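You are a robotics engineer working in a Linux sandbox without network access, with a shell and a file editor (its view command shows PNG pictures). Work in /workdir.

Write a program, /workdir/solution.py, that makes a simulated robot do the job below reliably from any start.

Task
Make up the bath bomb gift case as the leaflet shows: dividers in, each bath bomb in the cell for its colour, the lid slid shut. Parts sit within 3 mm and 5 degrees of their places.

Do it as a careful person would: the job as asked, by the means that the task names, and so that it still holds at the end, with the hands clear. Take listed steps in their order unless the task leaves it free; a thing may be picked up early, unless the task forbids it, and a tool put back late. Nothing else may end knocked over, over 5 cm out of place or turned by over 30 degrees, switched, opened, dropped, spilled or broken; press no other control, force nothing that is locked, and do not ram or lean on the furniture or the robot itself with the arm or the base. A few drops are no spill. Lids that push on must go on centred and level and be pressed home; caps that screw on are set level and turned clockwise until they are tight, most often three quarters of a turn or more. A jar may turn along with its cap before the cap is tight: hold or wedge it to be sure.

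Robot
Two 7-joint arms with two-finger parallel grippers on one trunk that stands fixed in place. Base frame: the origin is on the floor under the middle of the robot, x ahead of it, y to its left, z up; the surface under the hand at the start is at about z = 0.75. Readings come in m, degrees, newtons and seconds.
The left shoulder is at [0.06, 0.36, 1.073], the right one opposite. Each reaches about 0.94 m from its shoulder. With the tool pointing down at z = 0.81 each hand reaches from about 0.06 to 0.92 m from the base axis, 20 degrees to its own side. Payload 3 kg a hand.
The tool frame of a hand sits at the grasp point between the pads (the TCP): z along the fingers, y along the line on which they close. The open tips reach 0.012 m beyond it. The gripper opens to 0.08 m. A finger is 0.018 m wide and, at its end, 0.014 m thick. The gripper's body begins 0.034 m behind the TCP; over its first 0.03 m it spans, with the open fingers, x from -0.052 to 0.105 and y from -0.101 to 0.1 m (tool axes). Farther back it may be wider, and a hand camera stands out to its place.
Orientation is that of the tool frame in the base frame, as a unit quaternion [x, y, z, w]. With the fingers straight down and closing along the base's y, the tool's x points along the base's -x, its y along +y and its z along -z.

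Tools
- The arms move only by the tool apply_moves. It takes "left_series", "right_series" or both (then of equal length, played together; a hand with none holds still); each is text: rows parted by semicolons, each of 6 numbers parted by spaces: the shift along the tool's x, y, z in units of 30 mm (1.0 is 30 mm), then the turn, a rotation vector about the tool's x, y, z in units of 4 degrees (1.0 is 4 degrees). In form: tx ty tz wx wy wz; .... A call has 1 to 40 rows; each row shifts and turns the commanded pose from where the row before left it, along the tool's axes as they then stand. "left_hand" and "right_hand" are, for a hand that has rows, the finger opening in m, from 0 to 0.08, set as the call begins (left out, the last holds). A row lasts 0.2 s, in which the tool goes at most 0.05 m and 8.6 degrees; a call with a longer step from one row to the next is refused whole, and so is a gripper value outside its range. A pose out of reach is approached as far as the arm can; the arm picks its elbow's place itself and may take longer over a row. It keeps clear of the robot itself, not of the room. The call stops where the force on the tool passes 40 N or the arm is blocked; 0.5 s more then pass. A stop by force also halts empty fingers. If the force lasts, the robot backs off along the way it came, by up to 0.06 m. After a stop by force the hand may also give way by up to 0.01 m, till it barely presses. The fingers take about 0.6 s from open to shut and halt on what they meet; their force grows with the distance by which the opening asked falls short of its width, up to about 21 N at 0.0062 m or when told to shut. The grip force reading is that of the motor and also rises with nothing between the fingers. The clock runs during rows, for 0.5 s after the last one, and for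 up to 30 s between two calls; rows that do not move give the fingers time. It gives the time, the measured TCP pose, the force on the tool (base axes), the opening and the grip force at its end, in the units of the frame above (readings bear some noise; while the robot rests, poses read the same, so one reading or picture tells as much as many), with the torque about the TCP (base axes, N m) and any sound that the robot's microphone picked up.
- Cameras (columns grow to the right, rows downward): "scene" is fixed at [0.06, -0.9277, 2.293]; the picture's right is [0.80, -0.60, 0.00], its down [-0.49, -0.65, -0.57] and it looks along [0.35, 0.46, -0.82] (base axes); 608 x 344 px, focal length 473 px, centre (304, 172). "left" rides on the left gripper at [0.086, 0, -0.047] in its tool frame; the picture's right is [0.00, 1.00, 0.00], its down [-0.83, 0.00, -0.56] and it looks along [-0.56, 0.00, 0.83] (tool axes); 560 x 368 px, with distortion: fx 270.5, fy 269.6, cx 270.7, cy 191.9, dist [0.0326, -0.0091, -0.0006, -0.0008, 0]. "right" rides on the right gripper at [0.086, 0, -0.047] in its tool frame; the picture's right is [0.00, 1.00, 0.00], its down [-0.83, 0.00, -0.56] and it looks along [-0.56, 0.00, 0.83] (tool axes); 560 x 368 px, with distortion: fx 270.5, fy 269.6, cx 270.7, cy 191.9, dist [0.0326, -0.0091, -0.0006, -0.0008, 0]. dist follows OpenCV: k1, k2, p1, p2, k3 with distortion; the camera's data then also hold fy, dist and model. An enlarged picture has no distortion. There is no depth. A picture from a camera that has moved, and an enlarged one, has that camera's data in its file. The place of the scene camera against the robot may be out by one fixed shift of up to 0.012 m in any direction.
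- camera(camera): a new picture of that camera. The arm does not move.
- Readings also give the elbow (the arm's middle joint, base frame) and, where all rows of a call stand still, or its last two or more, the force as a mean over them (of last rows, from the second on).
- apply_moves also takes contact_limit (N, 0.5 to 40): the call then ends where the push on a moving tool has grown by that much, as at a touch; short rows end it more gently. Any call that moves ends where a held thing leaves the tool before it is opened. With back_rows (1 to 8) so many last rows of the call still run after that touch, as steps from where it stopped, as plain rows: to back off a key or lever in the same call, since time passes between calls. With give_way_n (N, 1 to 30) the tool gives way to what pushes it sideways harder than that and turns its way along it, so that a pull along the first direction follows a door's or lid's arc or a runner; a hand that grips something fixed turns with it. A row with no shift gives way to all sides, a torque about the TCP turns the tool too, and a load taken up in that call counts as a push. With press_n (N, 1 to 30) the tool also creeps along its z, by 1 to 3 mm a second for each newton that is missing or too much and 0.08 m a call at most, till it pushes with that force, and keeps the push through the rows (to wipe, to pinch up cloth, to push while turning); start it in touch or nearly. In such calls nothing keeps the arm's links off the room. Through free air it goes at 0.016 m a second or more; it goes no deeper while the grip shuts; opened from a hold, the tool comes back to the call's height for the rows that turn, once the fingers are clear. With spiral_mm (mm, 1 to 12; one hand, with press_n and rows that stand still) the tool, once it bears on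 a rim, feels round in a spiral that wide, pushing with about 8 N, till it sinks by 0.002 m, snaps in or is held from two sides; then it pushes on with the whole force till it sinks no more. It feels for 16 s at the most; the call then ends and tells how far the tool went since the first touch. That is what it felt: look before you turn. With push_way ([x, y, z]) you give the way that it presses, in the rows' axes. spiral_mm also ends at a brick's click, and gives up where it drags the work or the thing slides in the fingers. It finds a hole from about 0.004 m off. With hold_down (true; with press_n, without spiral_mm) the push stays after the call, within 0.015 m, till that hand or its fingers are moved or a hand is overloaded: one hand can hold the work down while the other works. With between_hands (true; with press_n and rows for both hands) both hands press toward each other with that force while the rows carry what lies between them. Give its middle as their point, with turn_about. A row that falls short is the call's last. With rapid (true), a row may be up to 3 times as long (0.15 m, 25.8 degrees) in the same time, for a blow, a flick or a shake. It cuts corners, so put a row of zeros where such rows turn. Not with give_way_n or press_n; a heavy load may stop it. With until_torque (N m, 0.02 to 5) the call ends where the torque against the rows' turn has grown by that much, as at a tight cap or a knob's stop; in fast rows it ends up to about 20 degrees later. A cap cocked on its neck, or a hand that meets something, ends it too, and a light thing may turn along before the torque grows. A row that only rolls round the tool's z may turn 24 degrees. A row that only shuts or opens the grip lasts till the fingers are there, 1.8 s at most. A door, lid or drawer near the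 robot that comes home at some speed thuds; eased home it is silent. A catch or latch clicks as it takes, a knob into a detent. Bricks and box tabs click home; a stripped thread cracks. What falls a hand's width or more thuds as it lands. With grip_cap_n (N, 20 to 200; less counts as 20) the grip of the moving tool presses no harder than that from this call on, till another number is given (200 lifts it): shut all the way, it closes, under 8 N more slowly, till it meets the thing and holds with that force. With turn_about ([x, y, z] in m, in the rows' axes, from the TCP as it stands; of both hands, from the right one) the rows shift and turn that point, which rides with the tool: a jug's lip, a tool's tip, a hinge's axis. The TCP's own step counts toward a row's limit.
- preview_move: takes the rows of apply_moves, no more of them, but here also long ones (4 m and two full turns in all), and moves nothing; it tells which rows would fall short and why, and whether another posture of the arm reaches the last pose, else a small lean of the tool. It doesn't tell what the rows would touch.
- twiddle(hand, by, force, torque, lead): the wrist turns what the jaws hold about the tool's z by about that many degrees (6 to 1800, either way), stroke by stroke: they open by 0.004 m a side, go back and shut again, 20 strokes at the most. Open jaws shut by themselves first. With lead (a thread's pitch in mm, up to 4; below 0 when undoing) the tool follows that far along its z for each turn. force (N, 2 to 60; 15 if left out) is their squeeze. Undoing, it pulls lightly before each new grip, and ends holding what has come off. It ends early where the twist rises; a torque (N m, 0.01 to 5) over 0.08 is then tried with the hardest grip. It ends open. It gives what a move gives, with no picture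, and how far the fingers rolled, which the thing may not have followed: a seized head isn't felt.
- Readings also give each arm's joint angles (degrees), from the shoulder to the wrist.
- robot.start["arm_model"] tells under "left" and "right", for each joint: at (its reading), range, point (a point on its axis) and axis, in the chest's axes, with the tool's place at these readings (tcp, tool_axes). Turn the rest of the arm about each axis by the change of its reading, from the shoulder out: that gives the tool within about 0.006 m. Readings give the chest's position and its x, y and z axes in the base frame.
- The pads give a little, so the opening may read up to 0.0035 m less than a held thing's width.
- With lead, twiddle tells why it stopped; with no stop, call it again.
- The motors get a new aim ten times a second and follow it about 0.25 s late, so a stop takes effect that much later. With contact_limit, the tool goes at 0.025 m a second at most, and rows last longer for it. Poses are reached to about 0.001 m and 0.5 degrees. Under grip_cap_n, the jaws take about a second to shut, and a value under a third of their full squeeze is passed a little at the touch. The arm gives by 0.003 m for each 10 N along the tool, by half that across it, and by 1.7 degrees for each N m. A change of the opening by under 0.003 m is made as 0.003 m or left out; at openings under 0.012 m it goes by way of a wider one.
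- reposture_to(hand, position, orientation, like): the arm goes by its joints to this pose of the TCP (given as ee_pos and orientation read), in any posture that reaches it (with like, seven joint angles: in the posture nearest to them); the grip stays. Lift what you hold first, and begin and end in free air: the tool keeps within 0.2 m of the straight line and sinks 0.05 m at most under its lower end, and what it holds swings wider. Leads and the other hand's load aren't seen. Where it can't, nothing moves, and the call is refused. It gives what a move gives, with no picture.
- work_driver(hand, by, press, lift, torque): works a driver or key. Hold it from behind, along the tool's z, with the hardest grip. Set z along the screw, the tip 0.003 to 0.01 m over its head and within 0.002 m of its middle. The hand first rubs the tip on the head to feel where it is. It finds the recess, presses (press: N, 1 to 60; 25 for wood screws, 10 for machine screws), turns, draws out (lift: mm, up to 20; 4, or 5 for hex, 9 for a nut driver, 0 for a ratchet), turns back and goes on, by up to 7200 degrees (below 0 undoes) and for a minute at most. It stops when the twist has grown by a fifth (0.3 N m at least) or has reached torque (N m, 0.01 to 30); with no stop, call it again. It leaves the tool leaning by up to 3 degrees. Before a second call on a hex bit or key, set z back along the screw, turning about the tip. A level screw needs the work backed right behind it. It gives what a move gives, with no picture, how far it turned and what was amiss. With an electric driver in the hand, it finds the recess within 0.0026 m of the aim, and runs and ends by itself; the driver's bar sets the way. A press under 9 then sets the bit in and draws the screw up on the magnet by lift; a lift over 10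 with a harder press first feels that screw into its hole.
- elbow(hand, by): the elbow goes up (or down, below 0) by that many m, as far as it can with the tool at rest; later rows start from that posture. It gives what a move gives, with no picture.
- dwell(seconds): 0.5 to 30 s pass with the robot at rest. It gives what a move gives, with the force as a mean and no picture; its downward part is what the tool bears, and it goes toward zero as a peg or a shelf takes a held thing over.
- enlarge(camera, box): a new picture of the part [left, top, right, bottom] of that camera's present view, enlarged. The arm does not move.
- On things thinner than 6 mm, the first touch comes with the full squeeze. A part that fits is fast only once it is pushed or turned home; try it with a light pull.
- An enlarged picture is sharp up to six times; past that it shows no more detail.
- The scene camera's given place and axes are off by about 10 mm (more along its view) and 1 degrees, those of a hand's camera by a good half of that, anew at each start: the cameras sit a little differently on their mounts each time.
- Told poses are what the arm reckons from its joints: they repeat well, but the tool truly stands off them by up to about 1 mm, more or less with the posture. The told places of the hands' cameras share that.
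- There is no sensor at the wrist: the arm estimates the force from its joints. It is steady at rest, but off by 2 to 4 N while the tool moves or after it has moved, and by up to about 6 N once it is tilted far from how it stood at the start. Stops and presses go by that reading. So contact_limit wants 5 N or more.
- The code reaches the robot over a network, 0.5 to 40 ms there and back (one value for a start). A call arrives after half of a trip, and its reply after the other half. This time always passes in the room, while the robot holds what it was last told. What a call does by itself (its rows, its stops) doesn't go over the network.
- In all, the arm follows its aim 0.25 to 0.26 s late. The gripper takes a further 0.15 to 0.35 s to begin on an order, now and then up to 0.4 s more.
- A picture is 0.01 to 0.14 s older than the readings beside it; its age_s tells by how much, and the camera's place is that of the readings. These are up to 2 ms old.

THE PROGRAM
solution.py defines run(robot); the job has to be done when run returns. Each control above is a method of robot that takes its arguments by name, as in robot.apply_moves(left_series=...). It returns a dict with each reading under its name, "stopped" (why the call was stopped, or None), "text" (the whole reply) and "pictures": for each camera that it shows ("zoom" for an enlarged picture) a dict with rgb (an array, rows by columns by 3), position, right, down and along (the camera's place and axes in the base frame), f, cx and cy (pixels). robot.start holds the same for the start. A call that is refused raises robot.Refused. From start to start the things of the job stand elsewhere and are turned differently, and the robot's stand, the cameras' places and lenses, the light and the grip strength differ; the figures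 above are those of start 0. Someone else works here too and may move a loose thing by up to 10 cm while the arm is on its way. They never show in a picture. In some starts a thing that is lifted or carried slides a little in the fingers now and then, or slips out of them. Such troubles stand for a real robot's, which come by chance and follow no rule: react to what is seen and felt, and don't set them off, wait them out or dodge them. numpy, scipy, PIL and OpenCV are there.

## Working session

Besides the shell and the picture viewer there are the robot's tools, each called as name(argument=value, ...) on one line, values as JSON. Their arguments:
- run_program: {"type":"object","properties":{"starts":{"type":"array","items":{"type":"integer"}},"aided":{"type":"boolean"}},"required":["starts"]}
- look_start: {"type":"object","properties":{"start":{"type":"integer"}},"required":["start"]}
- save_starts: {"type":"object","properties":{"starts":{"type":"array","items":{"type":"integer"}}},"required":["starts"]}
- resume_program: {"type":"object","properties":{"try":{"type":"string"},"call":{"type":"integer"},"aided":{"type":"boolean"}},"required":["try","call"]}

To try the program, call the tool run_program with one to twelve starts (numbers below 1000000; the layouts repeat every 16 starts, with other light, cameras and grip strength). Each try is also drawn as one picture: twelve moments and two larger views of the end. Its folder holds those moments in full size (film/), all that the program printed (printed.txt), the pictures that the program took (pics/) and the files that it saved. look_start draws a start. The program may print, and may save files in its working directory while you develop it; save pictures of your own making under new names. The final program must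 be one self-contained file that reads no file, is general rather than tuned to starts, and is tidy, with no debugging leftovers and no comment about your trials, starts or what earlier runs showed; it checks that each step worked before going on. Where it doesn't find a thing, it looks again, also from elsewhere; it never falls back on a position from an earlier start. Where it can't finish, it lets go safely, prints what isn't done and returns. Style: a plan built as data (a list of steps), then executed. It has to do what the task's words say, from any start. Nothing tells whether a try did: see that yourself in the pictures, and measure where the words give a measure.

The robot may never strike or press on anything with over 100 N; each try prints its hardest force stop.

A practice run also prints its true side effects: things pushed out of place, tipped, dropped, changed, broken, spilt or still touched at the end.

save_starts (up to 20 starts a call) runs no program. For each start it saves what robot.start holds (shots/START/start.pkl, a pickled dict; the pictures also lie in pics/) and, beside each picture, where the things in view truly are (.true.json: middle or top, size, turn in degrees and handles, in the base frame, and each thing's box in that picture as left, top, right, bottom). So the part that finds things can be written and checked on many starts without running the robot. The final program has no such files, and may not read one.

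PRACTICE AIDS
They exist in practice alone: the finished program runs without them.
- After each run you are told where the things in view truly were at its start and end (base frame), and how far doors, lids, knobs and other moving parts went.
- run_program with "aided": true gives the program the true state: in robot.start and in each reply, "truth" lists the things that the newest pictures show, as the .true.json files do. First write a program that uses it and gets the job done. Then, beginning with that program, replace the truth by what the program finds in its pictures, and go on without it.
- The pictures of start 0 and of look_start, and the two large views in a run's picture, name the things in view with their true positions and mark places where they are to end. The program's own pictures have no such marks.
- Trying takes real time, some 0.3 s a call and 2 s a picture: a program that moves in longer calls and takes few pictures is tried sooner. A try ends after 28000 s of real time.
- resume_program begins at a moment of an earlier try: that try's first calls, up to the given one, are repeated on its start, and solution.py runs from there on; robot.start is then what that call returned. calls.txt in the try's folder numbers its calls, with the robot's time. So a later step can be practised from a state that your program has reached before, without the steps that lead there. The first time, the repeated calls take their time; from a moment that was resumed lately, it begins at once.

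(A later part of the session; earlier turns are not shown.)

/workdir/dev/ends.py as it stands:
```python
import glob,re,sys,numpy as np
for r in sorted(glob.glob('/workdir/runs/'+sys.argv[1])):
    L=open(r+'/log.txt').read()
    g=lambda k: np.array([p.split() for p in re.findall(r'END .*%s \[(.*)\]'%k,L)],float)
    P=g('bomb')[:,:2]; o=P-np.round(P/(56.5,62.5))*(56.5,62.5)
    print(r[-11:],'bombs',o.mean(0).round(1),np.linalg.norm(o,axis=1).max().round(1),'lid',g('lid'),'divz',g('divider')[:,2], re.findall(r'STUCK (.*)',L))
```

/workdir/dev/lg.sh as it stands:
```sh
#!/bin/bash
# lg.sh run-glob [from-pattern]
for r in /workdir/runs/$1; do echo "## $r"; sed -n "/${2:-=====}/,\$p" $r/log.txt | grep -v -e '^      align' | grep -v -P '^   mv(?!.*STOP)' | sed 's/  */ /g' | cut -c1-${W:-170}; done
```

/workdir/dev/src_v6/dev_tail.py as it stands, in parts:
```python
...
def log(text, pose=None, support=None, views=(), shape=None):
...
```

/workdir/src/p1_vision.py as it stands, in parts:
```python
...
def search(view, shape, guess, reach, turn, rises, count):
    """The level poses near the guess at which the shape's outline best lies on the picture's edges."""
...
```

run_program(starts=[206,6,1,303,305,307,302,317,309,319,10,15], aided=true)

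```text
start 206: the program ran to its end; ended at 512 s after 387 calls; force stops 0; side effects: none; picture: runs/046_start206/film.png
truly, at the start (base frame, m): wooden gift case middle [0.732, -0.101, 0.781], turned -98.0 degrees; long divider middle [0.766, 0.183, 0.77], turned -88.0 degrees; short divider middle [0.822, 0.184, 0.77], turned -88.0 degrees; long divider middle [0.738, 0.182, 0.77], turned -88.0 degrees; short divider middle [0.794, 0.183, 0.77], turned -88.0 degrees; pink bath bomb middle [0.565, -0.306, 0.78], turned -92.0 degrees; pink bath bomb middle [0.562, -0.372, 0.78], turned -92.0 degrees; yellow bath bomb middle [0.56, -0.438, 0.78], turned -92.0 degrees; blue bath bomb middle [0.631, -0.309, 0.78], turned -92.0 degrees; yellow bath bomb middle [0.667, -0.571, 0.772], turned -166.0 degrees; pink bath bomb middle [0.626, -0.44, 0.78], turned -92.0 degrees; blue bath bomb middle [0.697, -0.311, 0.78], turned -92.0 degrees; blue bath bomb middle [0.694, -0.377, 0.78], turned -92.0 degrees; yellow bath bomb middle [0.692, -0.443, 0.78], turned -92.0 degrees; sliding lid middle [0.622, 0.181, 0.782], turned -88.0 degrees; grey kit tray middle [0.682, 0.18, 0.761], turned -88.0 degrees
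truly, at the end (base frame, m): wooden gift case middle [0.675, -0.109, 0.781], turned -97.0 degrees; long divider middle [0.647, -0.105, 0.771], turned -97.0 degrees; short divider middle [0.679, -0.078, 0.771], turned -8.0 degrees; long divider middle [0.703, -0.113, 0.771], turned -97.0 degrees; short divider middle [0.671, -0.139, 0.771], turned -7.0 degrees; pink bath bomb middle [0.732, -0.117, 0.777], turned -130.0 degrees; pink bath bomb middle [0.627, -0.039, 0.777], turned -130.0 degrees; yellow bath bomb middle [0.62, -0.102, 0.777], turned -100.0 degrees; blue bath bomb middle [0.74, -0.054, 0.777], turned -99.0 degrees; yellow bath bomb middle [0.724, -0.178, 0.777], turned -174.0 degrees; pink bath bomb middle [0.666, -0.171, 0.777], turned -100.0 degrees; blue bath bomb middle [0.676, -0.109, 0.777], turned -140.0 degrees; blue bath bomb middle [0.611, -0.163, 0.777], turned -70.0 degrees; yellow bath bomb middle [0.683, -0.046, 0.777], turned -100.0 degrees; sliding lid middle [0.675, -0.107, 0.813], turned -97.0 degrees; white kit tray middle [0.629, -0.374, 0.759], turned -92.0 degrees
bring the case within reach: the left hand met something on its way down

start 6: the program ran to its end; ended at 512 s after 396 calls; force stops 0; side effects: none; picture: runs/046_start6/film.png
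truly, at the start (base frame, m): wooden gift case middle [0.595, -0.041, 0.781], turned -91.0 degrees; long divider middle [0.676, 0.214, 0.77], turned -89.0 degrees; short divider middle [0.732, 0.215, 0.77], turned -89.0 degrees; long divider middle [0.648, 0.214, 0.77], turned -89.0 degrees; short divider middle [0.704, 0.215, 0.77], turned -89.0 degrees; pink bath bomb middle [0.492, -0.227, 0.78], turned -87.0 degrees; pink bath bomb middle [0.495, -0.292, 0.78], turned -87.0 degrees; yellow bath bomb middle [0.498, -0.358, 0.78], turned -87.0 degrees; blue bath bomb middle [0.558, -0.223, 0.78], turned -87.0 degrees; yellow bath bomb middle [0.573, -0.473, 0.772], turned 66.0 degrees; pink bath bomb middle [0.564, -0.355, 0.78], turned -87.0 degrees; blue bath bomb middle [0.624, -0.22, 0.78], turned -87.0 degrees; blue bath bomb middle [0.627, -0.286, 0.78], turned -87.0 degrees; yellow bath bomb middle [0.63, -0.352, 0.78], turned -87.0 degrees; sliding lid middle [0.532, 0.214, 0.782], turned -89.0 degrees; white kit tray middle [0.561, -0.289, 0.759], turned -87.0 degrees
truly, at the end (base frame, m): wooden gift case middle [0.595, -0.041, 0.781], turned -91.0 degrees; long divider middle [0.567, -0.04, 0.771], turned -91.0 degrees; short divider middle [0.596, -0.01, 0.771], turned -1.0 degrees; long divider middle [0.624, -0.042, 0.771], turned -91.0 degrees; short divider middle [0.594, -0.072, 0.771], turned -1.0 degrees; pink bath bomb middle [0.652, -0.043, 0.777], turned -63.0 degrees; pink bath bomb middle [0.54, 0.023, 0.777], turned -58.0 degrees; yellow bath bomb middle [0.538, -0.04, 0.777], turned -89.0 degrees; blue bath bomb middle [0.653, 0.02, 0.777], turned -89.0 degrees; yellow bath bomb middle [0.65, -0.105, 0.777], turned 65.0 degrees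; pink bath bomb middle [0.594, -0.103, 0.777], turned -88.0 degrees; blue bath bomb middle [0.595, -0.042, 0.777], turned -63.0 degrees; blue bath bomb middle [0.538, -0.103, 0.777], turned -63.0 degrees; yellow bath bomb middle [0.597, 0.021, 0.777], turned -89.0 degrees; sliding lid middle [0.594, -0.039, 0.813], turned -91.0 degrees; white kit tray middle [0.561, -0.288, 0.759], turned -87.0 degrees

start 1: the program ran to its end; ended at 559 s after 414 calls; force stops 0; side effects: none; picture: runs/046_start1/film.png
truly, at the start (base frame, m): wooden gift case middle [0.662, 0.092, 0.781], turned -92.0 degrees; long divider middle [0.716, 0.358, 0.77], turned -93.0 degrees; short divider middle [0.771, 0.355, 0.77], turned -93.0 degrees; long divider middle [0.688, 0.359, 0.77], turned -93.0 degrees; short divider middle [0.743, 0.357, 0.77], turned -93.0 degrees; pink bath bomb middle [0.513, -0.076, 0.78], turned -92.0 degrees; pink bath bomb middle [0.511, -0.142, 0.78], turned -92.0 degrees; yellow bath bomb middle [0.508, -0.208, 0.78], turned -92.0 degrees; blue bath bomb middle [0.579, -0.078, 0.78], turned -92.0 degrees; yellow bath bomb middle [0.576, -0.144, 0.78], turned -92.0 degrees; pink bath bomb middle [0.567, -0.289, 0.772], turned -28.0 degrees; blue bath bomb middle [0.645, -0.081, 0.78], turned -92.0 degrees; blue bath bomb middle [0.642, -0.147, 0.78], turned -92.0 degrees; yellow bath bomb middle [0.64, -0.213, 0.78], turned -92.0 degrees; sliding lid middle [0.572, 0.367, 0.782], turned -93.0 degrees; grey kit tray middle [0.632, 0.362, 0.761], turned -93.0 degrees
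truly, at the end (base frame, m): wooden gift case middle [0.637, 0.091, 0.781], turned -90.0 degrees; long divider middle [0.609, 0.091, 0.771], turned -90.0 degrees; short divider middle [0.637, 0.122, 0.771], turned 0.0 degrees; long divider middle [0.665, 0.091, 0.771], turned -90.0 degrees; short divider middle [0.637, 0.06, 0.771], turned 0.0 degrees; pink bath bomb middle [0.694, 0.091, 0.777], turned -63.0 degrees; pink bath bomb middle [0.581, 0.153, 0.777], turned -57.0 degrees; yellow bath bomb middle [0.694, 0.029, 0.777], turned -92.0 degrees; blue bath bomb middle [0.694, 0.155, 0.777], turned -117.0 degrees; yellow bath bomb middle [0.637, 0.154, 0.777], turned -93.0 degrees; pink bath bomb middle [0.637, 0.028, 0.777], turned -28.0 degrees; blue bath bomb middle [0.638, 0.091, 0.777], turned -117.0 degrees; blue bath bomb middle [0.581, 0.028, 0.777], turned -117.0 degrees; yellow bath bomb middle [0.581, 0.091, 0.777], turned -93.0 degrees; sliding lid middle [0.637, 0.093, 0.813], turned -90.0 degrees; grey kit tray middle [0.596, 0.362, 0.761], turned -92.0 degrees
fit the right short divider: the load slid in the fingers

start 303: the program ran to its end; ended at 520 s after 406 calls; force stops 0; side effects: none; picture: runs/046_start303/film.png
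truly, at the start (base frame, m): wooden gift case middle [0.71, -0.096, 0.781], turned -93.0 degrees; long divider middle [0.768, 0.197, 0.77], turned -87.0 degrees; short divider middle [0.824, 0.201, 0.77], turned -87.0 degrees; long divider middle [0.74, 0.196, 0.77], turned -87.0 degrees; short divider middle [0.796, 0.199, 0.77], turned -87.0 degrees; pink bath bomb middle [0.562, -0.279, 0.78], turned -86.0 degrees; pink bath bomb middle [0.567, -0.345, 0.78], turned -86.0 degrees; yellow bath bomb middle [0.572, -0.411, 0.78], turned -86.0 degrees; blue bath bomb middle [0.628, -0.274, 0.78], turned -86.0 degrees; yellow bath bomb middle [0.619, -0.504, 0.772], turned 127.0 degrees; pink bath bomb middle [0.638, -0.405, 0.78], turned -86.0 degrees; blue bath bomb middle [0.694, -0.269, 0.78], turned -86.0 degrees; blue bath bomb middle [0.699, -0.335, 0.78], turned -86.0 degrees; yellow bath bomb middle [0.749, -0.509, 0.772], turned -70.0 degrees; sliding lid middle [0.624, 0.191, 0.782], turned -87.0 degrees; grey kit tray middle [0.684, 0.192, 0.761], turned -87.0 degrees
truly, at the end (base frame, m): wooden gift case middle [0.686, -0.097, 0.781], turned -89.0 degrees; long divider middle [0.658, -0.098, 0.771], turned -89.0 degrees; short divider middle [0.685, -0.066, 0.771], turned 1.0 degrees; long divider middle [0.714, -0.097, 0.771], turned -89.0 degrees; short divider middle [0.687, -0.129, 0.771], turned 1.0 degrees; pink bath bomb middle [0.743, -0.096, 0.777], turned -119.0 degrees; pink bath bomb middle [0.63, -0.036, 0.777], turned -54.0 degrees; yellow bath bomb middle [0.686, -0.035, 0.777], turned -84.0 degrees; blue bath bomb middle [0.742, -0.033, 0.777], turned -85.0 degrees; yellow bath bomb middle [0.63, -0.099, 0.777], turned 128.0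 degrees; pink bath bomb middle [0.688, -0.16, 0.777], turned -85.0 degrees; blue bath bomb middle [0.686, -0.098, 0.777], turned -65.0 degrees; blue bath bomb middle [0.631, -0.161, 0.777], turned -85.0 degrees; yellow bath bomb middle [0.744, -0.159, 0.777], turned -69.0 degrees; sliding lid middle [0.686, -0.095, 0.813], turned -89.0 degrees; white kit tray middle [0.634, -0.336, 0.759], turned -86.0 degrees

start 305: the program ran to its end; ended at 513 s after 394 calls; force stops 0; side effects: none; picture: runs/046_start305/film.png
truly, at the start (base frame, m): wooden gift case middle [0.662, 0.092, 0.781], turned -92.0 degrees; long divider middle [0.716, 0.358, 0.77], turned -93.0 degrees; short divider middle [0.771, 0.355, 0.77], turned -93.0 degrees; long divider middle [0.688, 0.359, 0.77], turned -93.0 degrees; short divider middle [0.743, 0.357, 0.77], turned -93.0 degrees; pink bath bomb middle [0.513, -0.076, 0.78], turned -92.0 degrees; pink bath bomb middle [0.511, -0.142, 0.78], turned -92.0 degrees; yellow bath bomb middle [0.508, -0.208, 0.78], turned -92.0 degrees; blue bath bomb middle [0.579, -0.078, 0.78], turned -92.0 degrees; yellow bath bomb middle [0.576, -0.144, 0.78], turned -92.0 degrees; pink bath bomb middle [0.567, -0.289, 0.772], turned -28.0 degrees; blue bath bomb middle [0.645, -0.081, 0.78], turned -92.0 degrees; blue bath bomb middle [0.642, -0.147, 0.78], turned -92.0 degrees; yellow bath bomb middle [0.64, -0.213, 0.78], turned -92.0 degrees; sliding lid middle [0.572, 0.367, 0.782], turned -93.0 degrees; grey kit tray middle [0.632, 0.362, 0.761], turned -93.0 degrees
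truly, at the end (base frame, m): wooden gift case middle [0.637, 0.092, 0.781], turned -90.0 degrees; long divider middle [0.609, 0.092, 0.771], turned -90.0 degrees; short divider middle [0.637, 0.124, 0.771], turned 0.0 degrees; long divider middle [0.665, 0.092, 0.771], turned -90.0 degrees; short divider middle [0.637, 0.061, 0.771], turned 0.0 degrees; pink bath bomb middle [0.694, 0.092, 0.777], turned -117.0 degrees; pink bath bomb middle [0.581, 0.155, 0.777], turned -127.0 degrees; yellow bath bomb middle [0.694, 0.031, 0.777], turned -92.0 degrees; blue bath bomb middle [0.694, 0.155, 0.777], turned -117.0 degrees; yellow bath bomb middle [0.636, 0.154, 0.777], turned -93.0 degrees; pink bath bomb middle [0.637, 0.03, 0.777], turned -29.0 degrees; blue bath bomb middle [0.637, 0.092, 0.777], turned -117.0 degrees; blue bath bomb middle [0.581, 0.029, 0.777], turned -118.0 degrees; yellow bath bomb middle [0.581, 0.091, 0.777], turned -93.0 degrees; sliding lid middle [0.636, 0.094, 0.813], turned -90.0 degrees; grey kit tray middle [0.597, 0.362, 0.761], turned -92.0 degrees

start 307: the program ran to its end; ended at 525 s after 404 calls; force stops 0; side effects: none; picture: runs/046_start307/film.png
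truly, at the start (base frame, m): wooden gift case middle [0.7, 0.05, 0.781], turned -90.0 degrees; long divider middle [0.763, 0.339, 0.77], turned -81.0 degrees; short divider middle [0.818, 0.348, 0.77], turned -81.0 degrees; long divider middle [0.735, 0.334, 0.77], turned -81.0 degrees; short divider middle [0.791, 0.343, 0.77], turned -81.0 degrees; pink bath bomb middle [0.562, -0.115, 0.78], turned -95.0 degrees; pink bath bomb middle [0.556, -0.181, 0.78], turned -95.0 degrees; yellow bath bomb middle [0.549, -0.247, 0.78], turned -95.0 degrees; blue bath bomb middle [0.627, -0.121, 0.78], turned -95.0 degrees; yellow bath bomb middle [0.621, -0.187, 0.78], turned -95.0 degrees; pink bath bomb middle [0.618, -0.338, 0.772], turned -9.0 degrees; blue bath bomb middle [0.693, -0.128, 0.78], turned -95.0 degrees; blue bath bomb middle [0.687, -0.193, 0.78], turned -95.0 degrees; yellow bath bomb middle [0.681, -0.259, 0.78], turned -95.0 degrees; sliding lid middle [0.621, 0.318, 0.782], turned -81.0 degrees; white kit tray middle [0.621, -0.187, 0.759], turned -95.0 degrees
truly, at the end (base frame, m): wooden gift case middle [0.671, 0.05, 0.781], turned -90.0 degrees; long divider middle [0.643, 0.049, 0.771], turned -90.0 degrees; short divider middle [0.672, 0.081, 0.771], turned 0.0 degrees; long divider middle [0.7, 0.05, 0.771], turned -90.0 degrees; short divider middle [0.672, 0.019, 0.771], turned 0.0 degrees; pink bath bomb middle [0.729, 0.051, 0.777], turned -120.0 degrees; pink bath bomb middle [0.615, 0.112, 0.777], turned -120.0 degrees; yellow bath bomb middle [0.729, -0.012, 0.777], turned -95.0 degrees; blue bath bomb middle [0.672, 0.049, 0.777], turned -121.0 degrees; yellow bath bomb middle [0.67, 0.112, 0.777], turned -95.0 degrees;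 pink bath bomb middle [0.672, -0.013, 0.777], turned -9.0 degrees; blue bath bomb middle [0.728, 0.113, 0.777], turned -120.0 degrees; blue bath bomb middle [0.616, -0.013, 0.777], turned -120.0 degrees; yellow bath bomb middle [0.615, 0.049, 0.777], turned -95.0 degrees; sliding lid middle [0.671, 0.051, 0.813], turned -90.0 degrees; grey kit tray middle [0.648, 0.323, 0.761], turned -80.0 degrees

start 302: the program ran to its end; ended at 540 s after 416 calls; force stops 0; side effects: none; picture: runs/046_start302/film.png
truly, at the start (base frame, m): wooden gift case middle [0.732, -0.101, 0.781], turned -98.0 degrees; long divider middle [0.766, 0.183, 0.77], turned -88.0 degrees; short divider middle [0.822, 0.184, 0.77], turned -88.0 degrees; long divider middle [0.738, 0.182, 0.77], turned -88.0 degrees; short divider middle [0.794, 0.183, 0.77], turned -88.0 degrees; pink bath bomb middle [0.565, -0.306, 0.78], turned -92.0 degrees; pink bath bomb middle [0.562, -0.372, 0.78], turned -92.0 degrees; yellow bath bomb middle [0.56, -0.438, 0.78], turned -92.0 degrees; blue bath bomb middle [0.631, -0.309, 0.78], turned -92.0 degrees; yellow bath bomb middle [0.667, -0.571, 0.772], turned -166.0 degrees; pink bath bomb middle [0.626, -0.44, 0.78], turned -92.0 degrees; blue bath bomb middle [0.697, -0.311, 0.78], turned -92.0 degrees; blue bath bomb middle [0.694, -0.377, 0.78], turned -92.0 degrees; yellow bath bomb middle [0.692, -0.443, 0.78], turned -92.0 degrees; sliding lid middle [0.622, 0.181, 0.782], turned -88.0 degrees; grey kit tray middle [0.682, 0.18, 0.761], turned -88.0 degrees
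truly, at the end (base frame, m): wooden gift case middle [0.686, -0.1, 0.781], turned -90.0 degrees; long divider middle [0.658, -0.1, 0.771], turned -90.0 degrees; short divider middle [0.686, -0.068, 0.771], turned 0.0 degrees; long divider middle [0.714, -0.1, 0.771], turned -90.0 degrees; short divider middle [0.686, -0.131, 0.771], turned 1.0 degrees; pink bath bomb middle [0.742, -0.1, 0.777], turned -122.0 degrees; pink bath bomb middle [0.628, -0.038, 0.777], turned -122.0 degrees; yellow bath bomb middle [0.63, -0.1, 0.777], turned -91.0 degrees; blue bath bomb middle [0.742, -0.038, 0.777], turned -92.0 degrees; yellow bath bomb middle [0.744, -0.163, 0.777], turned -166.0 degrees; pink bath bomb middle [0.686, -0.163, 0.777], turned -92.0 degrees; blue bath bomb middle [0.687, -0.1, 0.777], turned -122.0 degrees; blue bath bomb middle [0.63, -0.163, 0.777], turned -121.0 degrees; yellow bath bomb middle [0.685, -0.037, 0.777], turned -92.0 degrees; sliding lid middle [0.685, -0.099, 0.813], turned -90.0 degrees; white kit tray middle [0.628, -0.375, 0.759], turned -92.0 degrees

start 317: the program ran to its end; ended at 510 s after 386 calls; force stops 0; side effects: none; picture: runs/046_start317/film.png
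truly, at the start (base frame, m): wooden gift case middle [0.59, 0.109, 0.781], turned -89.0 degrees; long divider middle [0.665, 0.368, 0.77], turned -89.0 degrees; short divider middle [0.721, 0.369, 0.77], turned -89.0 degrees; long divider middle [0.637, 0.367, 0.77], turned -89.0 degrees; short divider middle [0.693, 0.368, 0.77], turned -89.0 degrees; pink bath bomb middle [0.478, -0.07, 0.78], turned -88.0 degrees; pink bath bomb middle [0.48, -0.136, 0.78], turned -88.0 degrees; yellow bath bomb middle [0.482, -0.202, 0.78], turned -88.0 degrees; blue bath bomb middle [0.544, -0.068, 0.78], turned -88.0 degrees; yellow bath bomb middle [0.511, -0.302, 0.772], turned -73.0 degrees; pink bath bomb middle [0.548, -0.2, 0.78], turned -88.0 degrees; blue bath bomb middle [0.61, -0.066, 0.78], turned -88.0 degrees; blue bath bomb middle [0.612, -0.132, 0.78], turned -88.0 degrees; yellow bath bomb middle [0.608, -0.318, 0.772], turned -43.0 degrees; sliding lid middle [0.521, 0.367, 0.782], turned -89.0 degrees; white kit tray middle [0.546, -0.134, 0.759], turned -88.0 degrees
truly, at the end (base frame, m): wooden gift case middle [0.589, 0.109, 0.781], turned -89.0 degrees; long divider middle [0.561, 0.109, 0.771], turned -89.0 degrees; short divider middle [0.589, 0.14, 0.771], turned 1.0 degrees; long divider middle [0.618, 0.109, 0.771], turned -89.0 degrees; short divider middle [0.59, 0.078, 0.771], turned 1.0 degrees; pink bath bomb middle [0.647, 0.109, 0.777], turned -57.0 degrees; pink bath bomb middle [0.533, 0.171, 0.777], turned -52.0 degrees; yellow bath bomb middle [0.589, 0.172, 0.777], turned -87.0 degrees; blue bath bomb middle [0.646, 0.172, 0.777], turned -87.0 degrees; yellow bath bomb middle [0.532, 0.109, 0.777], turned -71.0 degrees; pink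 bath bomb middle [0.59, 0.046, 0.777], turned -87.0 degrees; blue bath bomb middle [0.59, 0.109, 0.777], turned -92.0 degrees; blue bath bomb middle [0.534, 0.045, 0.777], turned -87.0 degrees; yellow bath bomb middle [0.647, 0.047, 0.777], turned -42.0 degrees; sliding lid middle [0.589, 0.11, 0.813], turned -89.0 degrees; grey kit tray middle [0.548, 0.366, 0.761], turned -89.0 degrees

start 309: the program ran to its end; ended at 498 s after 374 calls; force stops 0; side effects: none; picture: runs/046_start309/film.png
truly, at the start (base frame, m): wooden gift case middle [0.724, 0.061, 0.781], turned -90.0 degrees; long divider middle [0.773, 0.333, 0.77], turned -88.0 degrees; short divider middle [0.829, 0.334, 0.77], turned -88.0 degrees; long divider middle [0.745, 0.332, 0.77], turned -88.0 degrees; short divider middle [0.801, 0.333, 0.77], turned -88.0 degrees; pink bath bomb middle [0.593, -0.12, 0.78], turned -94.0 degrees; pink bath bomb middle [0.589, -0.186, 0.78], turned -94.0 degrees; yellow bath bomb middle [0.585, -0.252, 0.78], turned -94.0 degrees; blue bath bomb middle [0.659, -0.124, 0.78], turned -94.0 degrees; yellow bath bomb middle [0.655, -0.19, 0.78], turned -94.0 degrees; pink bath bomb middle [0.715, -0.358, 0.772], turned -122.0 degrees; blue bath bomb middle [0.725, -0.128, 0.78], turned -94.0 degrees; blue bath bomb middle [0.72, -0.194, 0.78], turned -94.0 degrees; yellow bath bomb middle [0.716, -0.26, 0.78], turned -94.0 degrees; sliding lid middle [0.629, 0.331, 0.782], turned -88.0 degrees; white kit tray middle [0.655, -0.19, 0.759], turned -94.0 degrees
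truly, at the end (base frame, m): wooden gift case middle [0.663, 0.061, 0.781], turned -90.0 degrees; long divider middle [0.635, 0.061, 0.771], turned -90.0 degrees; short divider middle [0.663, 0.092, 0.771], turned 0.0 degrees; long divider middle [0.691, 0.062, 0.771], turned -90.0 degrees; short divider middle [0.663, 0.03, 0.771], turned 0.0 degrees; pink bath bomb middle [0.72, 0.062, 0.777], turned -133.0 degrees; pink bath bomb middle [0.606, 0.123, 0.777], turned -118.0 degrees; yellow bath bomb middle [0.607, 0.061, 0.777], turned -93.0 degrees; blue bath bomb middle [0.663, 0.061, 0.777], turned -118.0 degrees; yellow bath bomb middle [0.663, 0.125, 0.777], turned -94.0 degrees; pink bath bomb middle [0.664, -0.001, 0.777], turned -121.0 degrees; blue bath bomb middle [0.72, 0.124, 0.777], turned -53.0 degrees; blue bath bomb middle [0.607, -0.001, 0.777], turned -118.0 degrees; yellow bath bomb middle [0.72, -0.001, 0.777], turned -94.0 degrees; sliding lid middle [0.664, 0.063, 0.813], turned -90.0 degrees; grey kit tray middle [0.654, 0.33, 0.761], turned -88.0 degrees

start 319: the program ran to its end; ended at 537 s after 395 calls; force stops 0; side effects: none; picture: runs/046_start319/film.png
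truly, at the start (base frame, m): wooden gift case middle [0.71, -0.096, 0.781], turned -93.0 degrees; long divider middle [0.768, 0.197, 0.77], turned -87.0 degrees; short divider middle [0.824, 0.201, 0.77], turned -87.0 degrees; long divider middle [0.74, 0.196, 0.77], turned -87.0 degrees; short divider middle [0.796, 0.199, 0.77], turned -87.0 degrees; pink bath bomb middle [0.562, -0.279, 0.78], turned -86.0 degrees; pink bath bomb middle [0.567, -0.345, 0.78], turned -86.0 degrees; yellow bath bomb middle [0.572, -0.411, 0.78], turned -86.0 degrees; blue bath bomb middle [0.628, -0.274, 0.78], turned -86.0 degrees; yellow bath bomb middle [0.619, -0.504, 0.772], turned 127.0 degrees; pink bath bomb middle [0.638, -0.405, 0.78], turned -86.0 degrees; blue bath bomb middle [0.694, -0.269, 0.78], turned -86.0 degrees; blue bath bomb middle [0.699, -0.335, 0.78], turned -86.0 degrees; yellow bath bomb middle [0.749, -0.509, 0.772], turned -70.0 degrees; sliding lid middle [0.624, 0.191, 0.782], turned -87.0 degrees; white kit tray middle [0.633, -0.34, 0.759], turned -86.0 degrees
truly, at the end (base frame, m): wooden gift case middle [0.606, -0.098, 0.781], turned -90.0 degrees; long divider middle [0.578, -0.098, 0.771], turned -89.0 degrees; short divider middle [0.605, -0.067, 0.771], turned 0.0 degrees; long divider middle [0.634, -0.098, 0.771], turned -89.0 degrees; short divider middle [0.606, -0.129, 0.771], turned 0.0 degrees; pink bath bomb middle [0.664, -0.098, 0.777], turned -60.0 degrees; pink bath bomb middle [0.549, -0.036, 0.777], turned -55.0 degrees; yellow bath bomb middle [0.605, -0.036, 0.777], turned -85.0 degrees; blue bath bomb middle [0.606, -0.098, 0.777], turned -85.0 degrees; yellow bath bomb middle [0.55, -0.099, 0.777], turned 127.0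 degrees; pink bath bomb middle [0.607, -0.16, 0.777], turned -85.0 degrees; blue bath bomb middle [0.662, -0.035, 0.777], turned -65.0 degrees; blue bath bomb middle [0.55, -0.161, 0.777], turned -85.0 degrees; yellow bath bomb middle [0.664, -0.16, 0.777], turned -70.0 degrees; sliding lid middle [0.605, -0.096, 0.813], turned -90.0 degrees; white kit tray middle [0.633, -0.339, 0.759], turned -86.0 degrees
bring the case within reach: the case is not where it was

start 10: the program ran to its end; ended at 535 s after 400 calls; force stops 0; side effects: none; picture: runs/046_start10/film.png
truly, at the start (base frame, m): wooden gift case middle [0.802, -0.096, 0.781], turned -92.0 degrees; long divider middle [0.869, 0.165, 0.77], turned -90.0 degrees; short divider middle [0.925, 0.165, 0.77], turned -90.0 degrees; long divider middle [0.841, 0.165, 0.77], turned -90.0 degrees; short divider middle [0.897, 0.165, 0.77], turned -90.0 degrees; pink bath bomb middle [0.648, -0.281, 0.78], turned -89.0 degrees; pink bath bomb middle [0.649, -0.347, 0.78], turned -89.0 degrees; yellow bath bomb middle [0.651, -0.413, 0.78], turned -89.0 degrees; blue bath bomb middle [0.714, -0.28, 0.78], turned -89.0 degrees; yellow bath bomb middle [0.715, -0.346, 0.78], turned -89.0 degrees; pink bath bomb middle [0.725, -0.493, 0.772], turned -154.0 degrees; blue bath bomb middle [0.78, -0.278, 0.78], turned -89.0 degrees; blue bath bomb middle [0.781, -0.344, 0.78], turned -89.0 degrees; yellow bath bomb middle [0.849, -0.512, 0.772], turned 169.0 degrees; sliding lid middle [0.725, 0.167, 0.782], turned -90.0 degrees; white kit tray middle [0.715, -0.346, 0.759], turned -89.0 degrees
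truly, at the end (base frame, m): wooden gift case middle [0.686, -0.097, 0.781], turned -90.0 degrees; long divider middle [0.658, -0.097, 0.771], turned -90.0 degrees; short divider middle [0.686, -0.065, 0.771], turned 0.0 degrees; long divider middle [0.715, -0.097, 0.771], turned -90.0 degrees; short divider middle [0.686, -0.128, 0.771], turned 0.0 degrees; pink bath bomb middle [0.743, -0.097, 0.777], turned -63.0 degrees; pink bath bomb middle [0.63, -0.034, 0.777], turned -58.0 degrees; yellow bath bomb middle [0.63, -0.097, 0.777], turned -89.0 degrees; blue bath bomb middle [0.686, -0.097, 0.777], turned -149.0 degrees; yellow bath bomb middle [0.686, -0.034, 0.777], turned -88.0 degrees; pink bath bomb middle [0.687, -0.159, 0.777], turned -154.0 degrees; blue bath bomb middle [0.742, -0.033, 0.777], turned -59.0 degrees; blue bath bomb middle [0.63, -0.16, 0.777], turned -89.0 degrees; yellow bath bomb middle [0.744, -0.16, 0.777], turned 169.0 degrees; sliding lid middle [0.686, -0.095, 0.813], turned -90.0 degrees; white kit tray middle [0.716, -0.345, 0.759], turned -89.0 degrees

start 15: the program ran to its end; ended at 509 s after 386 calls; force stops 0; side effects: none; picture: runs/046_start15/film.png
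truly, at the start (base frame, m): wooden gift case middle [0.71, -0.096, 0.781], turned -93.0 degrees; long divider middle [0.768, 0.198, 0.77], turned -87.0 degrees; short divider middle [0.824, 0.201, 0.77], turned -87.0 degrees; long divider middle [0.74, 0.196, 0.77], turned -87.0 degrees; short divider middle [0.796, 0.199, 0.77], turned -87.0 degrees; pink bath bomb middle [0.562, -0.279, 0.78], turned -86.0 degrees; pink bath bomb middle [0.567, -0.345, 0.78], turned -86.0 degrees; yellow bath bomb middle [0.572, -0.41, 0.78], turned -86.0 degrees; blue bath bomb middle [0.628, -0.274, 0.78], turned -86.0 degrees; yellow bath bomb middle [0.619, -0.503, 0.772], turned 127.0 degrees; pink bath bomb middle [0.638, -0.405, 0.78], turned -86.0 degrees; blue bath bomb middle [0.694, -0.269, 0.78], turned -86.0 degrees; blue bath bomb middle [0.699, -0.334, 0.78], turned -86.0 degrees; yellow bath bomb middle [0.749, -0.509, 0.772], turned -70.0 degrees; sliding lid middle [0.624, 0.191, 0.782], turned -87.0 degrees; grey kit tray middle [0.684, 0.193, 0.761], turned -87.0 degrees
truly, at the end (base frame, m): wooden gift case middle [0.686, -0.097, 0.781], turned -90.0 degrees; long divider middle [0.658, -0.096, 0.771], turned -90.0 degrees; short divider middle [0.686, -0.065, 0.771], turned 0.0 degrees; long divider middle [0.714, -0.097, 0.771], turned -90.0 degrees; short divider middle [0.686, -0.128, 0.771], turned 0.0 degrees; pink bath bomb middle [0.743, -0.096, 0.777], turned -61.0 degrees; pink bath bomb middle [0.631, -0.034, 0.777], turned -56.0 degrees; yellow bath bomb middle [0.687, -0.034, 0.777], turned -86.0 degrees; blue bath bomb middle [0.744, -0.034, 0.777], turned -86.0 degrees; yellow bath bomb middle [0.631, -0.096, 0.777], turned 126.0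 degrees; pink bath bomb middle [0.686, -0.159, 0.777], turned -86.0 degrees; blue bath bomb middle [0.687, -0.096, 0.777], turned -151.0 degrees; blue bath bomb middle [0.63, -0.158, 0.777], turned -86.0 degrees; yellow bath bomb middle [0.742, -0.159, 0.777], turned -71.0 degrees; sliding lid middle [0.686, -0.095, 0.813], turned -90.0 degrees; white kit tray middle [0.633, -0.342, 0.759], turned -85.0 degrees
```

```bash
cd /workdir && python3 dev/ends.py '046*'; W=170 dev/lg.sh '046_*206' 'find the case' | head -70
```

```text
/046_start1 bombs [0.4 0.1] 1.6 lid [[ 0.  2. 63.]] divz [21. 21. 21. 21.] ['the load slid in the fingers']
046_start10 bombs [0.4 0.2] 1.6 lid [[ 0.  2. 63.]] divz [21. 21. 21. 21.] []
046_start15 bombs [0.8 0.8] 1.8 lid [[ 0.  2. 63.]] divz [21. 21. 21. 21.] []
46_start206 bombs [0.4 0.3] 1.5 lid [[-0.2  2.  63. ]] divz [21. 21. 21. 21.] ['the left hand met something on its way down']
46_start302 bombs [ 0.  -0.2] 1.6 lid [[-1.  1. 63.]] divz [21. 21. 21. 21.] []
46_start303 bombs [ 0.7 -0.4] 1.7 lid [[ 0.  2. 63.]] divz [21. 21. 21. 21.] []
46_start305 bombs [0.2 0.1] 1.6 lid [[-1.  2. 63.]] divz [21. 21. 21. 21.] []
46_start307 bombs [ 0.8 -0.2] 1.8 lid [[ 0.  1. 63.]] divz [21. 21. 21. 21.] []
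46_start309 bombs [0.3 0.4] 1.5 lid [[ 1.  2. 63.]] divz [21. 21. 21. 21.] []
46_start317 bombs [ 0.8 -0.1] 1.8 lid [[ 0.  1. 63.]] divz [21. 21. 21. 21.] []
46_start319 bombs [ 0.3 -0.1] 1.6 lid [[-1.  2. 63.]] divz [21. 21. 21. 21.] ['the case is not where it was']
/046_start6 bombs [ 0.2 -0.3] 1.1 lid [[-1.  2. 63.]] divz [21. 21. 21. 21.] []
## /workdir/runs/046_start206
===== find the case
find_case [ 743.4 -106.14 734.8 ] yaw -8.19 sup 0.68 #001
===== calibrate the left camera
cal [746.64 -98.16 737.91] yaw -8.28 sup 0.74 #002
cal [ 743.45 -104.69 735.33] yaw -8.20 sup 0.81 #003
cal [ 739.74 -110.19 734.21] yaw -8.23 sup 0.81 #004
cal [ 732.21 -114.28 734.68] yaw -8.20 sup 0.75 #005
calibrated left eye [ 1.05 -0.95 -19.15 0.03 0.32 0.03] miss 0.2 [ 731.9 -101.85 750. ] yaw -8.06 
===== bring the case within reach
see_case [ 731.97 -102.01 750.22] yaw -8.05 sup 0.88 #006
 mv l t=22.3 n=2 [718.5 -1.1 814.9] yaw -8.1 F [0.3, -1.1, 1.2] open 30.0 0.6 STOP stopped in row 2 (left hand): the force on the tool changed by as much as was asked; th
STUCK the left hand met something on its way down
===== bring the case within reach
find_case [ 676.26 -109.62 749.72] yaw -7.33 sup 0.72 #007
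===== calibrate the right camera
cal [ 673.78 -111.39 752.94] yaw -7.83 sup 0.88 #008
cal [ 675.2 -112.39 752.14] yaw -7.74 sup 0.88 #009
cal [ 677.55 -112.02 753.34] yaw -7.47 sup 0.90 #010
cal [ 678.35 -111.85 754.22] yaw -7.67 sup 0.87 #011
calibrated right eye [-0.73 -0.38 3.48 0.08 0.63 0.4 ] miss 0.4 [ 676.39 -109.45 750. ] yaw -7.66 
===== find the tray
tray [683.44 180.32 750.01] yaw 2.25 sup 0.65 #012
tray [682.31 179.28 750.02] yaw 1.61 sup 0.87 #013
===== fit the far long divider
divider [-0.6 0.6 -0.1 0. 0. 0.1] [737.63 181.41 785.94] yaw 1.75 sup 0.87 #014
 TRUTH in hand long divider [-20.0, 0.0, 2.0] 0
divider [ 0.1 1.4 -0.1 0. 0. 0.3] [702.69 182.21 785.9 ] yaw 2.08 sup 0.80 #015
held [-0.55 1.23 -0.1 -0.2 -0. 0.16] [701.53 183.29 904.34] yaw 1.90 #016
watch [3.1 0.8] 0.44 [ 704.38 -113.99 904.48] yaw -7.50 sup 0.52 #017
see_case [ 675.53 -109.82 749.93] yaw -7.47 sup 0.84 #018
watch [2.8 1.3] 0.78 [ 704.62 -113.27 853.38] yaw -7.48 sup 0.77 #019
see_case [ 675.67 -109.59 750.29] yaw -7.44 sup 0.89 #020
watch [2.7 1.1] 0.75 [ 702.9 -113.42 852.97] yaw -7.48 sup 0.73 #021
watch [8.6 1.4] 0.70 [ 702.41 -113.4 827.01] yaw -7.29 sup 0.73 #022
see_case [ 674.66 -109.7 750.17] yaw -7.40 sup 0.83 #023
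in case [0.4 1.2] [ 702.73 -112.93 787.94] yaw -7.45 sup 0.67 #024
===== fit the near long divider
divider [ 0.2 0.7 -0. 0. 0. -0.1] [730.89 182.52 785.96] yaw 2.02 sup 0.85 #025
held [-0.51 0.18 -0.37 0.09 -0. 0.19] [730.77 182.33 904.2 ] yaw 2.21 #026
watch [2.7 1.2] 0.66 [ 645.47 -105.95 903.27] yaw -7.88 sup 0.67 #027
see_case [ 675.1 -109.54 750.19] yaw -7.29 sup 0.95 #028
watch [3.9 1.3] 0.74 [ 647.89 -106.28 853.62] yaw -7.22 sup 0.74 #029
see_case [ 674.86 -109.1 750.33] yaw -7.34 sup 0.94 #030
watch [4.1 1.6] 0.76 [ 646.05 -105.17 854.24] yaw -7.22 sup 0.76 #031
watch [4. 1.6] 0.58 [ 645.97 -105.15 825.8 ] yaw -7.39 sup 0.64 #032
see_case [ 674.55 -109.16 750.48] yaw -7.35 sup 0.87 #033
in case [-0.5 0.2] [ 646.47 -105.27 787.33] yaw -7.36 sup 0.68 #034
===== fit the right short divider
divider [-0. 0.9 -0.1 0. 0. 0.1] [758.86 183.73 785.87] yaw 2.08 sup 0.89 #035
 TRUTH in hand short divider [-12.0, 1.0, 2.0] 0
held [-0.54 0.1 -0.31 0.13 -0. 0.17] [758.29 183.69 903.02] yaw 2.17 #036
watch [1.1 0.2] 0.69 [ 672.04 -140.3 903.28] yaw 82.37 sup 0.63 #037
see_case [ 674.35 -109.15 750.08] yaw -7.35 sup 0.91 #038
watch [1.5 0.6] 0.62 [ 670.89 -139.95 852.35] yaw 82.85 sup 0.61 #039
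see_case [ 674.22 -109.1 750.25] yaw -7.33 sup 0.95 #040
watch [1.7 0.7] 0.61 [ 670.87 -139.98 852.44] yaw 82.85 sup 0.62 #041
watch [3.1 0. ] 0.56 [ 670.61 -140.44 823.92] yaw 82.87 sup 0.61 #042
see_case [ 674.38 -109.28 750.12] yaw -7.36 sup 0.94 #043
in case [-0.9 1. ] [ 670.2 -139.88 787.17] yaw 82.77 sup 0.83 #044
===== fit the left short divider
divider [0.1 0.7 0.2 0. 0. 0. ] [786.93 184.53 786.25] yaw 2.13 sup 0.89 #045
held [-0.55 -0.12 0.08 0.12 -0. 0.18] [784.45 184.57 904.28] yaw 1.86 #046
watch [ 0.5 -0.1] 0.72 [680.68 -78.86 902.64] yaw 82.58 sup 0.71 #047
see_case [ 674.73 -109.14 750.02] yaw -7.29 sup 0.93 #048
watch [0.6 0.1] 0.69 [679. -77.9 851.05] yaw 83.04 sup 0.66 #049
see_case [ 674.51 -108.88 750.21] yaw -7.30 sup 0.95 #050
watch [1. 0.2] 0.69 [679.08 -78.06 851.35] yaw 83.08 sup 0.68 #051
watch [1.5 0.3] 0.66 [678.09 -78.26 822.44] yaw 82.76 sup 0.68 #052
see_case [ 674.76 -108.85 750.43] yaw -7.42 sup 0.85 #053
```

```bash
cd /workdir && cat dev/lg.sh; sed -n 1,90p src/dev_tail.py; head -20 runs/046_start1/log.txt | cut -c1-200
```

```text
#!/bin/bash
# lg.sh run-glob [from-pattern]
for r in /workdir/runs/$1; do echo "## $r"; sed -n "/${2:-=====}/,\$p" $r/log.txt | grep -v -e '^      align' | grep -v -P '^   mv(?!.*STOP)' | sed 's/  */ /g' | cut -c1-${W:-170}; done


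# development only
import pickle
_L = open("log.txt", "w", buffering=1)
_N = [0]
np.set_printoptions(suppress=True, linewidth=200)


def note(*a):
    print(*a, file=_L)


def log(text, pose=None, support=None, views=(), shape=None):
    tag = ""
    for view in views:
        _N[0] += 1
        tag += " #%03d" % _N[0]
        im = view.rgb[..., ::-1].copy()
        if isinstance(shape, Shape):
            w, hit, n, sc, ok = view.edges(shape, pose, 1.0)
            u = view.project(carry(pose, shape.points[w]))[0]
            good = (ok > 0.5) & (norm(u - hit, axis=1) < np.maximum(0.6 * sc, 0.8))
            for p, g in zip(np.round(u).astype(int), good):
                im[p[1]:p[1] + 2, p[0]:p[0] + 2] = (0, 255, 0) if g else (255, 0, 255)
        elif shape is not None:
            for c in shape:
                for p in np.round(view.project(c + bomb_shape(view.camera[:3, 3] - c).points)[0]).astype(int):
                    if p.min() >= 0: im[p[1]:p[1] + 2, p[0]:p[0] + 2] = (0, 255, 0)
        im = im[::-1, ::-1].copy()
        cv2.putText(im, text[:40], (4, 360), 0, 0.45, (0, 255, 255), 1)
        cv2.imwrite("o%03d.jpg" % _N[0], im)
        d = dict(view.__dict__); d.pop("tone"); arm = d.pop("arm")
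        pickle.dump(dict(view=d, eye=arm.eye, balance=arm.balance, pose=pose, text=text), open("o%03d.pkl" % _N[0], "wb"))
    where = "" if pose is None else "%s yaw %.2f" % (pose[:3, 3].round(2), heading(pose))
    note(text, where, "" if support is None else "sup %.2f" % support, tag)


def log_move(arm, steps, opening, options, reply):
    s = arm.side
    note("   mv %s t=%.1f n=%d" % (s[0], reply["t"], len(steps)), arm.pose[:3, 3].round(1), "yaw %.1f" % heading(arm.pose), "F", reply[s + "_wrist_force"],
         "open %.1f" % arm.opening, reply[s + "_grasp_force"], ("STOP " + reply["stopped"][:90]) if reply["stopped"] else "",
         [l[:150] for l in reply["text"].split("\n") if "sound" in l.lower() or "hear" in l.lower() or "short" in l.lower()] or "")


_enl = Arm.view
_seen = {}


def _view(self, points=None):
    class Spy:
        def enlarge(_, **k):
            _.r = robot.enlarge(**k)
            return _.r
    robot, self.robot = self.robot, Spy()
    v = _enl(self, points)
    r, self.robot = self.robot.r, robot
    v.truth = r.get("truth")
    v.held_truth = None
    for arm in _ARMS:
        if arm.readings[arm.side + "_grasp_force"] > 10:
            for t in v.truth or ():
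                c = carry(inv(arm.pose), np.array(t["centre"]) * 1e3)
                if norm(c) < (110 if "lid" in t["name"] else 45) and "tray" not in t["name"] and "case" not in t["name"]:
                    txt = (t["name"], c.round(0).tolist(), t["tilt"])
                    if abs(c[1]) > 20 and "divider" in t["name"]: continue
                    last = _seen.get("last")
                    if last is None or last[0] != txt[0] or norm(np.subtract(last[1], txt[1])) > 2.2 or abs(last[2] - txt[2]) > 1:
                        note("      TRUTH in hand", *txt)
                        _seen["last"] = txt
                    v.held_truth = (c, t["tilt"])
    return v


Arm.view = _view
_ARMS = []


def finish(job):
    pickle.dump(dict(eyes=(job.left.eye, job.right.eye), bal=(job.left.balance, job.right.balance)), open("cal.pkl", "wb"))
    r = job.left.robot.camera(camera="scene")
    if r.get("truth"):
        T = r["truth"]
        c = [t for t in T if "case" in t["name"]][0]
        C = nudge(c["centre"][0] * 1e3, c["centre"][1] * 1e3, TABLE, rz=c["yaw"] + 90)
        for t in T:
            note("END", t["name"], carry(inv(C), np.array(t["centre"]) * 1e3).round(1), t["yaw"], t["tilt"])
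    note("end")
===== find the case
   mv r t=2.1 n=8 [ 449.9 -429.7 1079. ] yaw -0.0 F [0.2, -0.1, -1.4] open 80.0 0.0  
   mv l t=4.0 n=7 [ 499.5  100.5 1119.9] yaw -0.0 F [-0.4, 1.3, -1.2] open 80.0 0.0  
find_case [664.17  95.53 751.01] yaw -1.72 sup 0.82  #001
===== calibrate the left camera
   mv l t=9.5 n=7 [567.7  50.4 950. ] yaw 24.9 F [-1.0, 0.8, -1.4] open 80.0 0.0  
cal [662.26  97.01 751.4 ] yaw -1.90 sup 0.83  #002
   mv l t=11.4 n=5 [595.8 187.4 969.7] yaw -0.1 F [-0.9, -0.4, 0.1] open 80.0 0.1  
cal [664.32  96.07 751.5 ] yaw -1.85 sup 0.85  #003
   mv l t=13.7 n=7 [660.6  97.1 982.4] yaw -29.7 F [-1.0, 0.6, 0.4] open 80.0 0.1  
cal [666.13  93.99 749.92] yaw -1.85 sup 0.85  #004
   mv l t=17.2 n=9 [579.6 144.1 969.2] yaw -75.0 F [-0.9, 0.6, -1.2] open 80.0 0.0  
cal [666.36  89.94 751.22] yaw -1.87 sup 0.87  #005
calibrated left eye [-4.81 -4.33 -0.91 -0.23  0.11  0.01] miss 0.5 [661.46  91.91 750.  ] yaw -1.81  
===== bring the case within reach
   mv l t=20.5 n=12 [636.2 191.7 912.1] yaw -1.9 F [-2.4, 0.1, -0.7] open 30.2 0.1  
see_case [661.39  92.07 750.42] yaw -1.73 sup 0.92  #006
   mv l t=22.3 n=4 [636.6 191.9 827.3] yaw -1.9 F [0.6, 1.0, -0.2] open 30.2 0.0  
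   mv l t=24.8 n=2 [636.7 192.9 802.6] yaw -1.4 F [-2.1, -0.7, 0.4] open 30.2 0.0  
   mv l t=26.9 n=5 [636.8 192.7 802.5] yaw -1.6 F [-1.8, -0.5, 0.9] open 7.9 35.0  
```

```bash
cd /workdir && cat > dev/t_margin.py <<'EOF'
import re,glob,sys,numpy as np,collections
eyes={}
sup=collections.defaultdict(list)
for pat in sys.argv[1:]:
  for f in sorted(glob.glob(f'/workdir/runs/{pat}/log.txt')):
    run=f.split('/')[-2]
    for l in open(f):
        m=re.match(r'calibrated (\w+) eye \[(.*?)\] miss ([\d.]+)',l)
        if m: eyes[(run.split('start')[1],m[1])]=np.array(m[2].split()+[m[3]],float)
        m=re.search(r'sup ([\d.]+)\s+#(\d+)',l)
        if m:
            k=re.match(r'[a-z_ ]+',l)[0].strip()
            sup[k].append((float(m[1]),run,m[2]))
E=np.array(list(eyes.values()))
print(len(E),'std',E.std(0).round(2),'max',abs(E).max(0).round(2))
print(np.sort(E[:,2]).round(0))
for k,v in sup.items():
    v.sort(); print(k,len(v),'median %.2f'%v[len(v)//2][0],v[:6])
EOF
python3 dev/t_margin.py '04[2-6]*'; python3 dev/t_margin.py '0[2-4]*' | head -12
```

```text
64 std [3.09 3.54 8.3  0.29 0.31 0.26 0.25] max [ 7.08  9.4  19.89  0.77  0.71  0.71  1.8 ]
[-19. -18. -13. -13. -12. -12. -10. -10. -10.  -9.  -9.  -9.  -9.  -9.
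  -7.  -6.  -6.  -6.  -5.  -5.  -5.  -4.  -4.  -3.  -3.  -1.  -1.  -1.
  -1.  -1.  -1.  -1.  -1.   0.   0.   0.   0.   1.   1.   1.   2.   2.
   3.   3.   3.   3.   4.   4.   4.   4.   4.   5.   6.   6.   7.   8.
   9.  10.  12.  14.  16.  17.  18.  20.]
find_case 37 median 0.86 [(0.56, '043_start104', '001'), (0.59, '042_start98', '001'), (0.64, '042_start80', '001'), (0.67, '043_start106', '001'), (0.68, '043_start109', '001'), (0.68, '046_start206', '001')]
cal 256 median 0.89 [(0.72, '046_start309', '002'), (0.74, '046_start206', '002'), (0.74, '046_start319', '009'), (0.75, '043_start110', '011'), (0.75, '046_start206', '005'), (0.77, '046_start302', '002')]
see_case 1057 median 0.96 [(0.35, '046_start319', '007'), (0.78, '046_start15', '053'), (0.8, '046_start1', '062'), (0.8, '046_start302', '053'), (0.81, '046_start1', '023'), (0.82, '043_start104', '111')]
tray 76 median 0.89 [(0.59, '046_start6', '010'), (0.65, '046_start206', '012'), (0.71, '046_start302', '012'), (0.72, '046_start1', '012'), (0.73, '046_start1', '042'), (0.73, '046_start15', '012')]
divider 163 median 0.84 [(0.66, '046_start319', '026'), (0.7, '043_start102', '025'), (0.7, '043_start102', '045'), (0.7, '046_start319', '046'), (0.71, '046_start307', '014'), (0.71, '046_start307', '015')]
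held 82 median 0.84 [(0.55, '042_start20', '058'), (0.68, '042_start20', '046'), (0.75, '042_start80', '046'), (0.75, '043_start108', '036'), (0.76, '042_start98', '030'), (0.76, '043_start104', '038')]
watch 514 median 0.71 [(0.45, '043_start108', '017'), (0.47, '042_start80', '017'), (0.47, '043_start108', '029'), (0.51, '043_start104', '017'), (0.51, '043_start111', '017'), (0.51, '046_start317', '015')]
in case 144 median 0.80 [(0.67, '046_start206', '024'), (0.68, '046_start206', '034'), (0.7, '046_start302', '034'), (0.71, '043_start105', '034'), (0.71, '046_start10', '034'), (0.71, '046_start6', '024')]
bomb 108 median 0.99 [(0.9, '043_start110', '072'), (0.92, '043_start111', '088'), (0.93, '043_start109', '070'), (0.94, '043_start110', '068'), (0.95, '043_start102', '072'), (0.95, '043_start102', '092')]
in hand 216 median 0.99 [(0.97, '043_start105', '070'), (0.97, '043_start106', '070'), (0.97, '043_start109', '068'), (0.97, '046_start206', '070'), (0.97, '046_start302', '070'), (0.97, '046_start309', '070')]
lid 24 median 0.97 [(0.8, '046_start6', '098'), (0.84, '046_start206', '098'), (0.88, '046_start15', '098'), (0.9, '046_start302', '100'), (0.92, '043_start105', '098'), (0.92, '046_start1', '107')]
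lid held 72 median 0.94 [(0.78, '046_start317', '100'), (0.8, '043_start110', '100'), (0.8, '046_start317', '102'), (0.8, '046_start319', '107'), (0.82, '046_start1', '111'), (0.82, '046_start6', '102')]
lid shut 24 median 0.91 [(0.75, '046_start206', '106'), (0.8, '046_start15', '106'), (0.8, '046_start302', '108'), (0.86, '043_start101', '106'), (0.86, '046_start1', '115'), (0.87, '043_start110', '106')]Traceback (most recent call last):
  File "/workdir/dev/t_margin.py", line 12, in <module>
    k=re.match(r'[a-z_ ]+',l)[0].strip()
      ~~~~~~~~~~~~~~~~~~~~~~~^^^
TypeError: 'NoneType' object is not subscriptable
```

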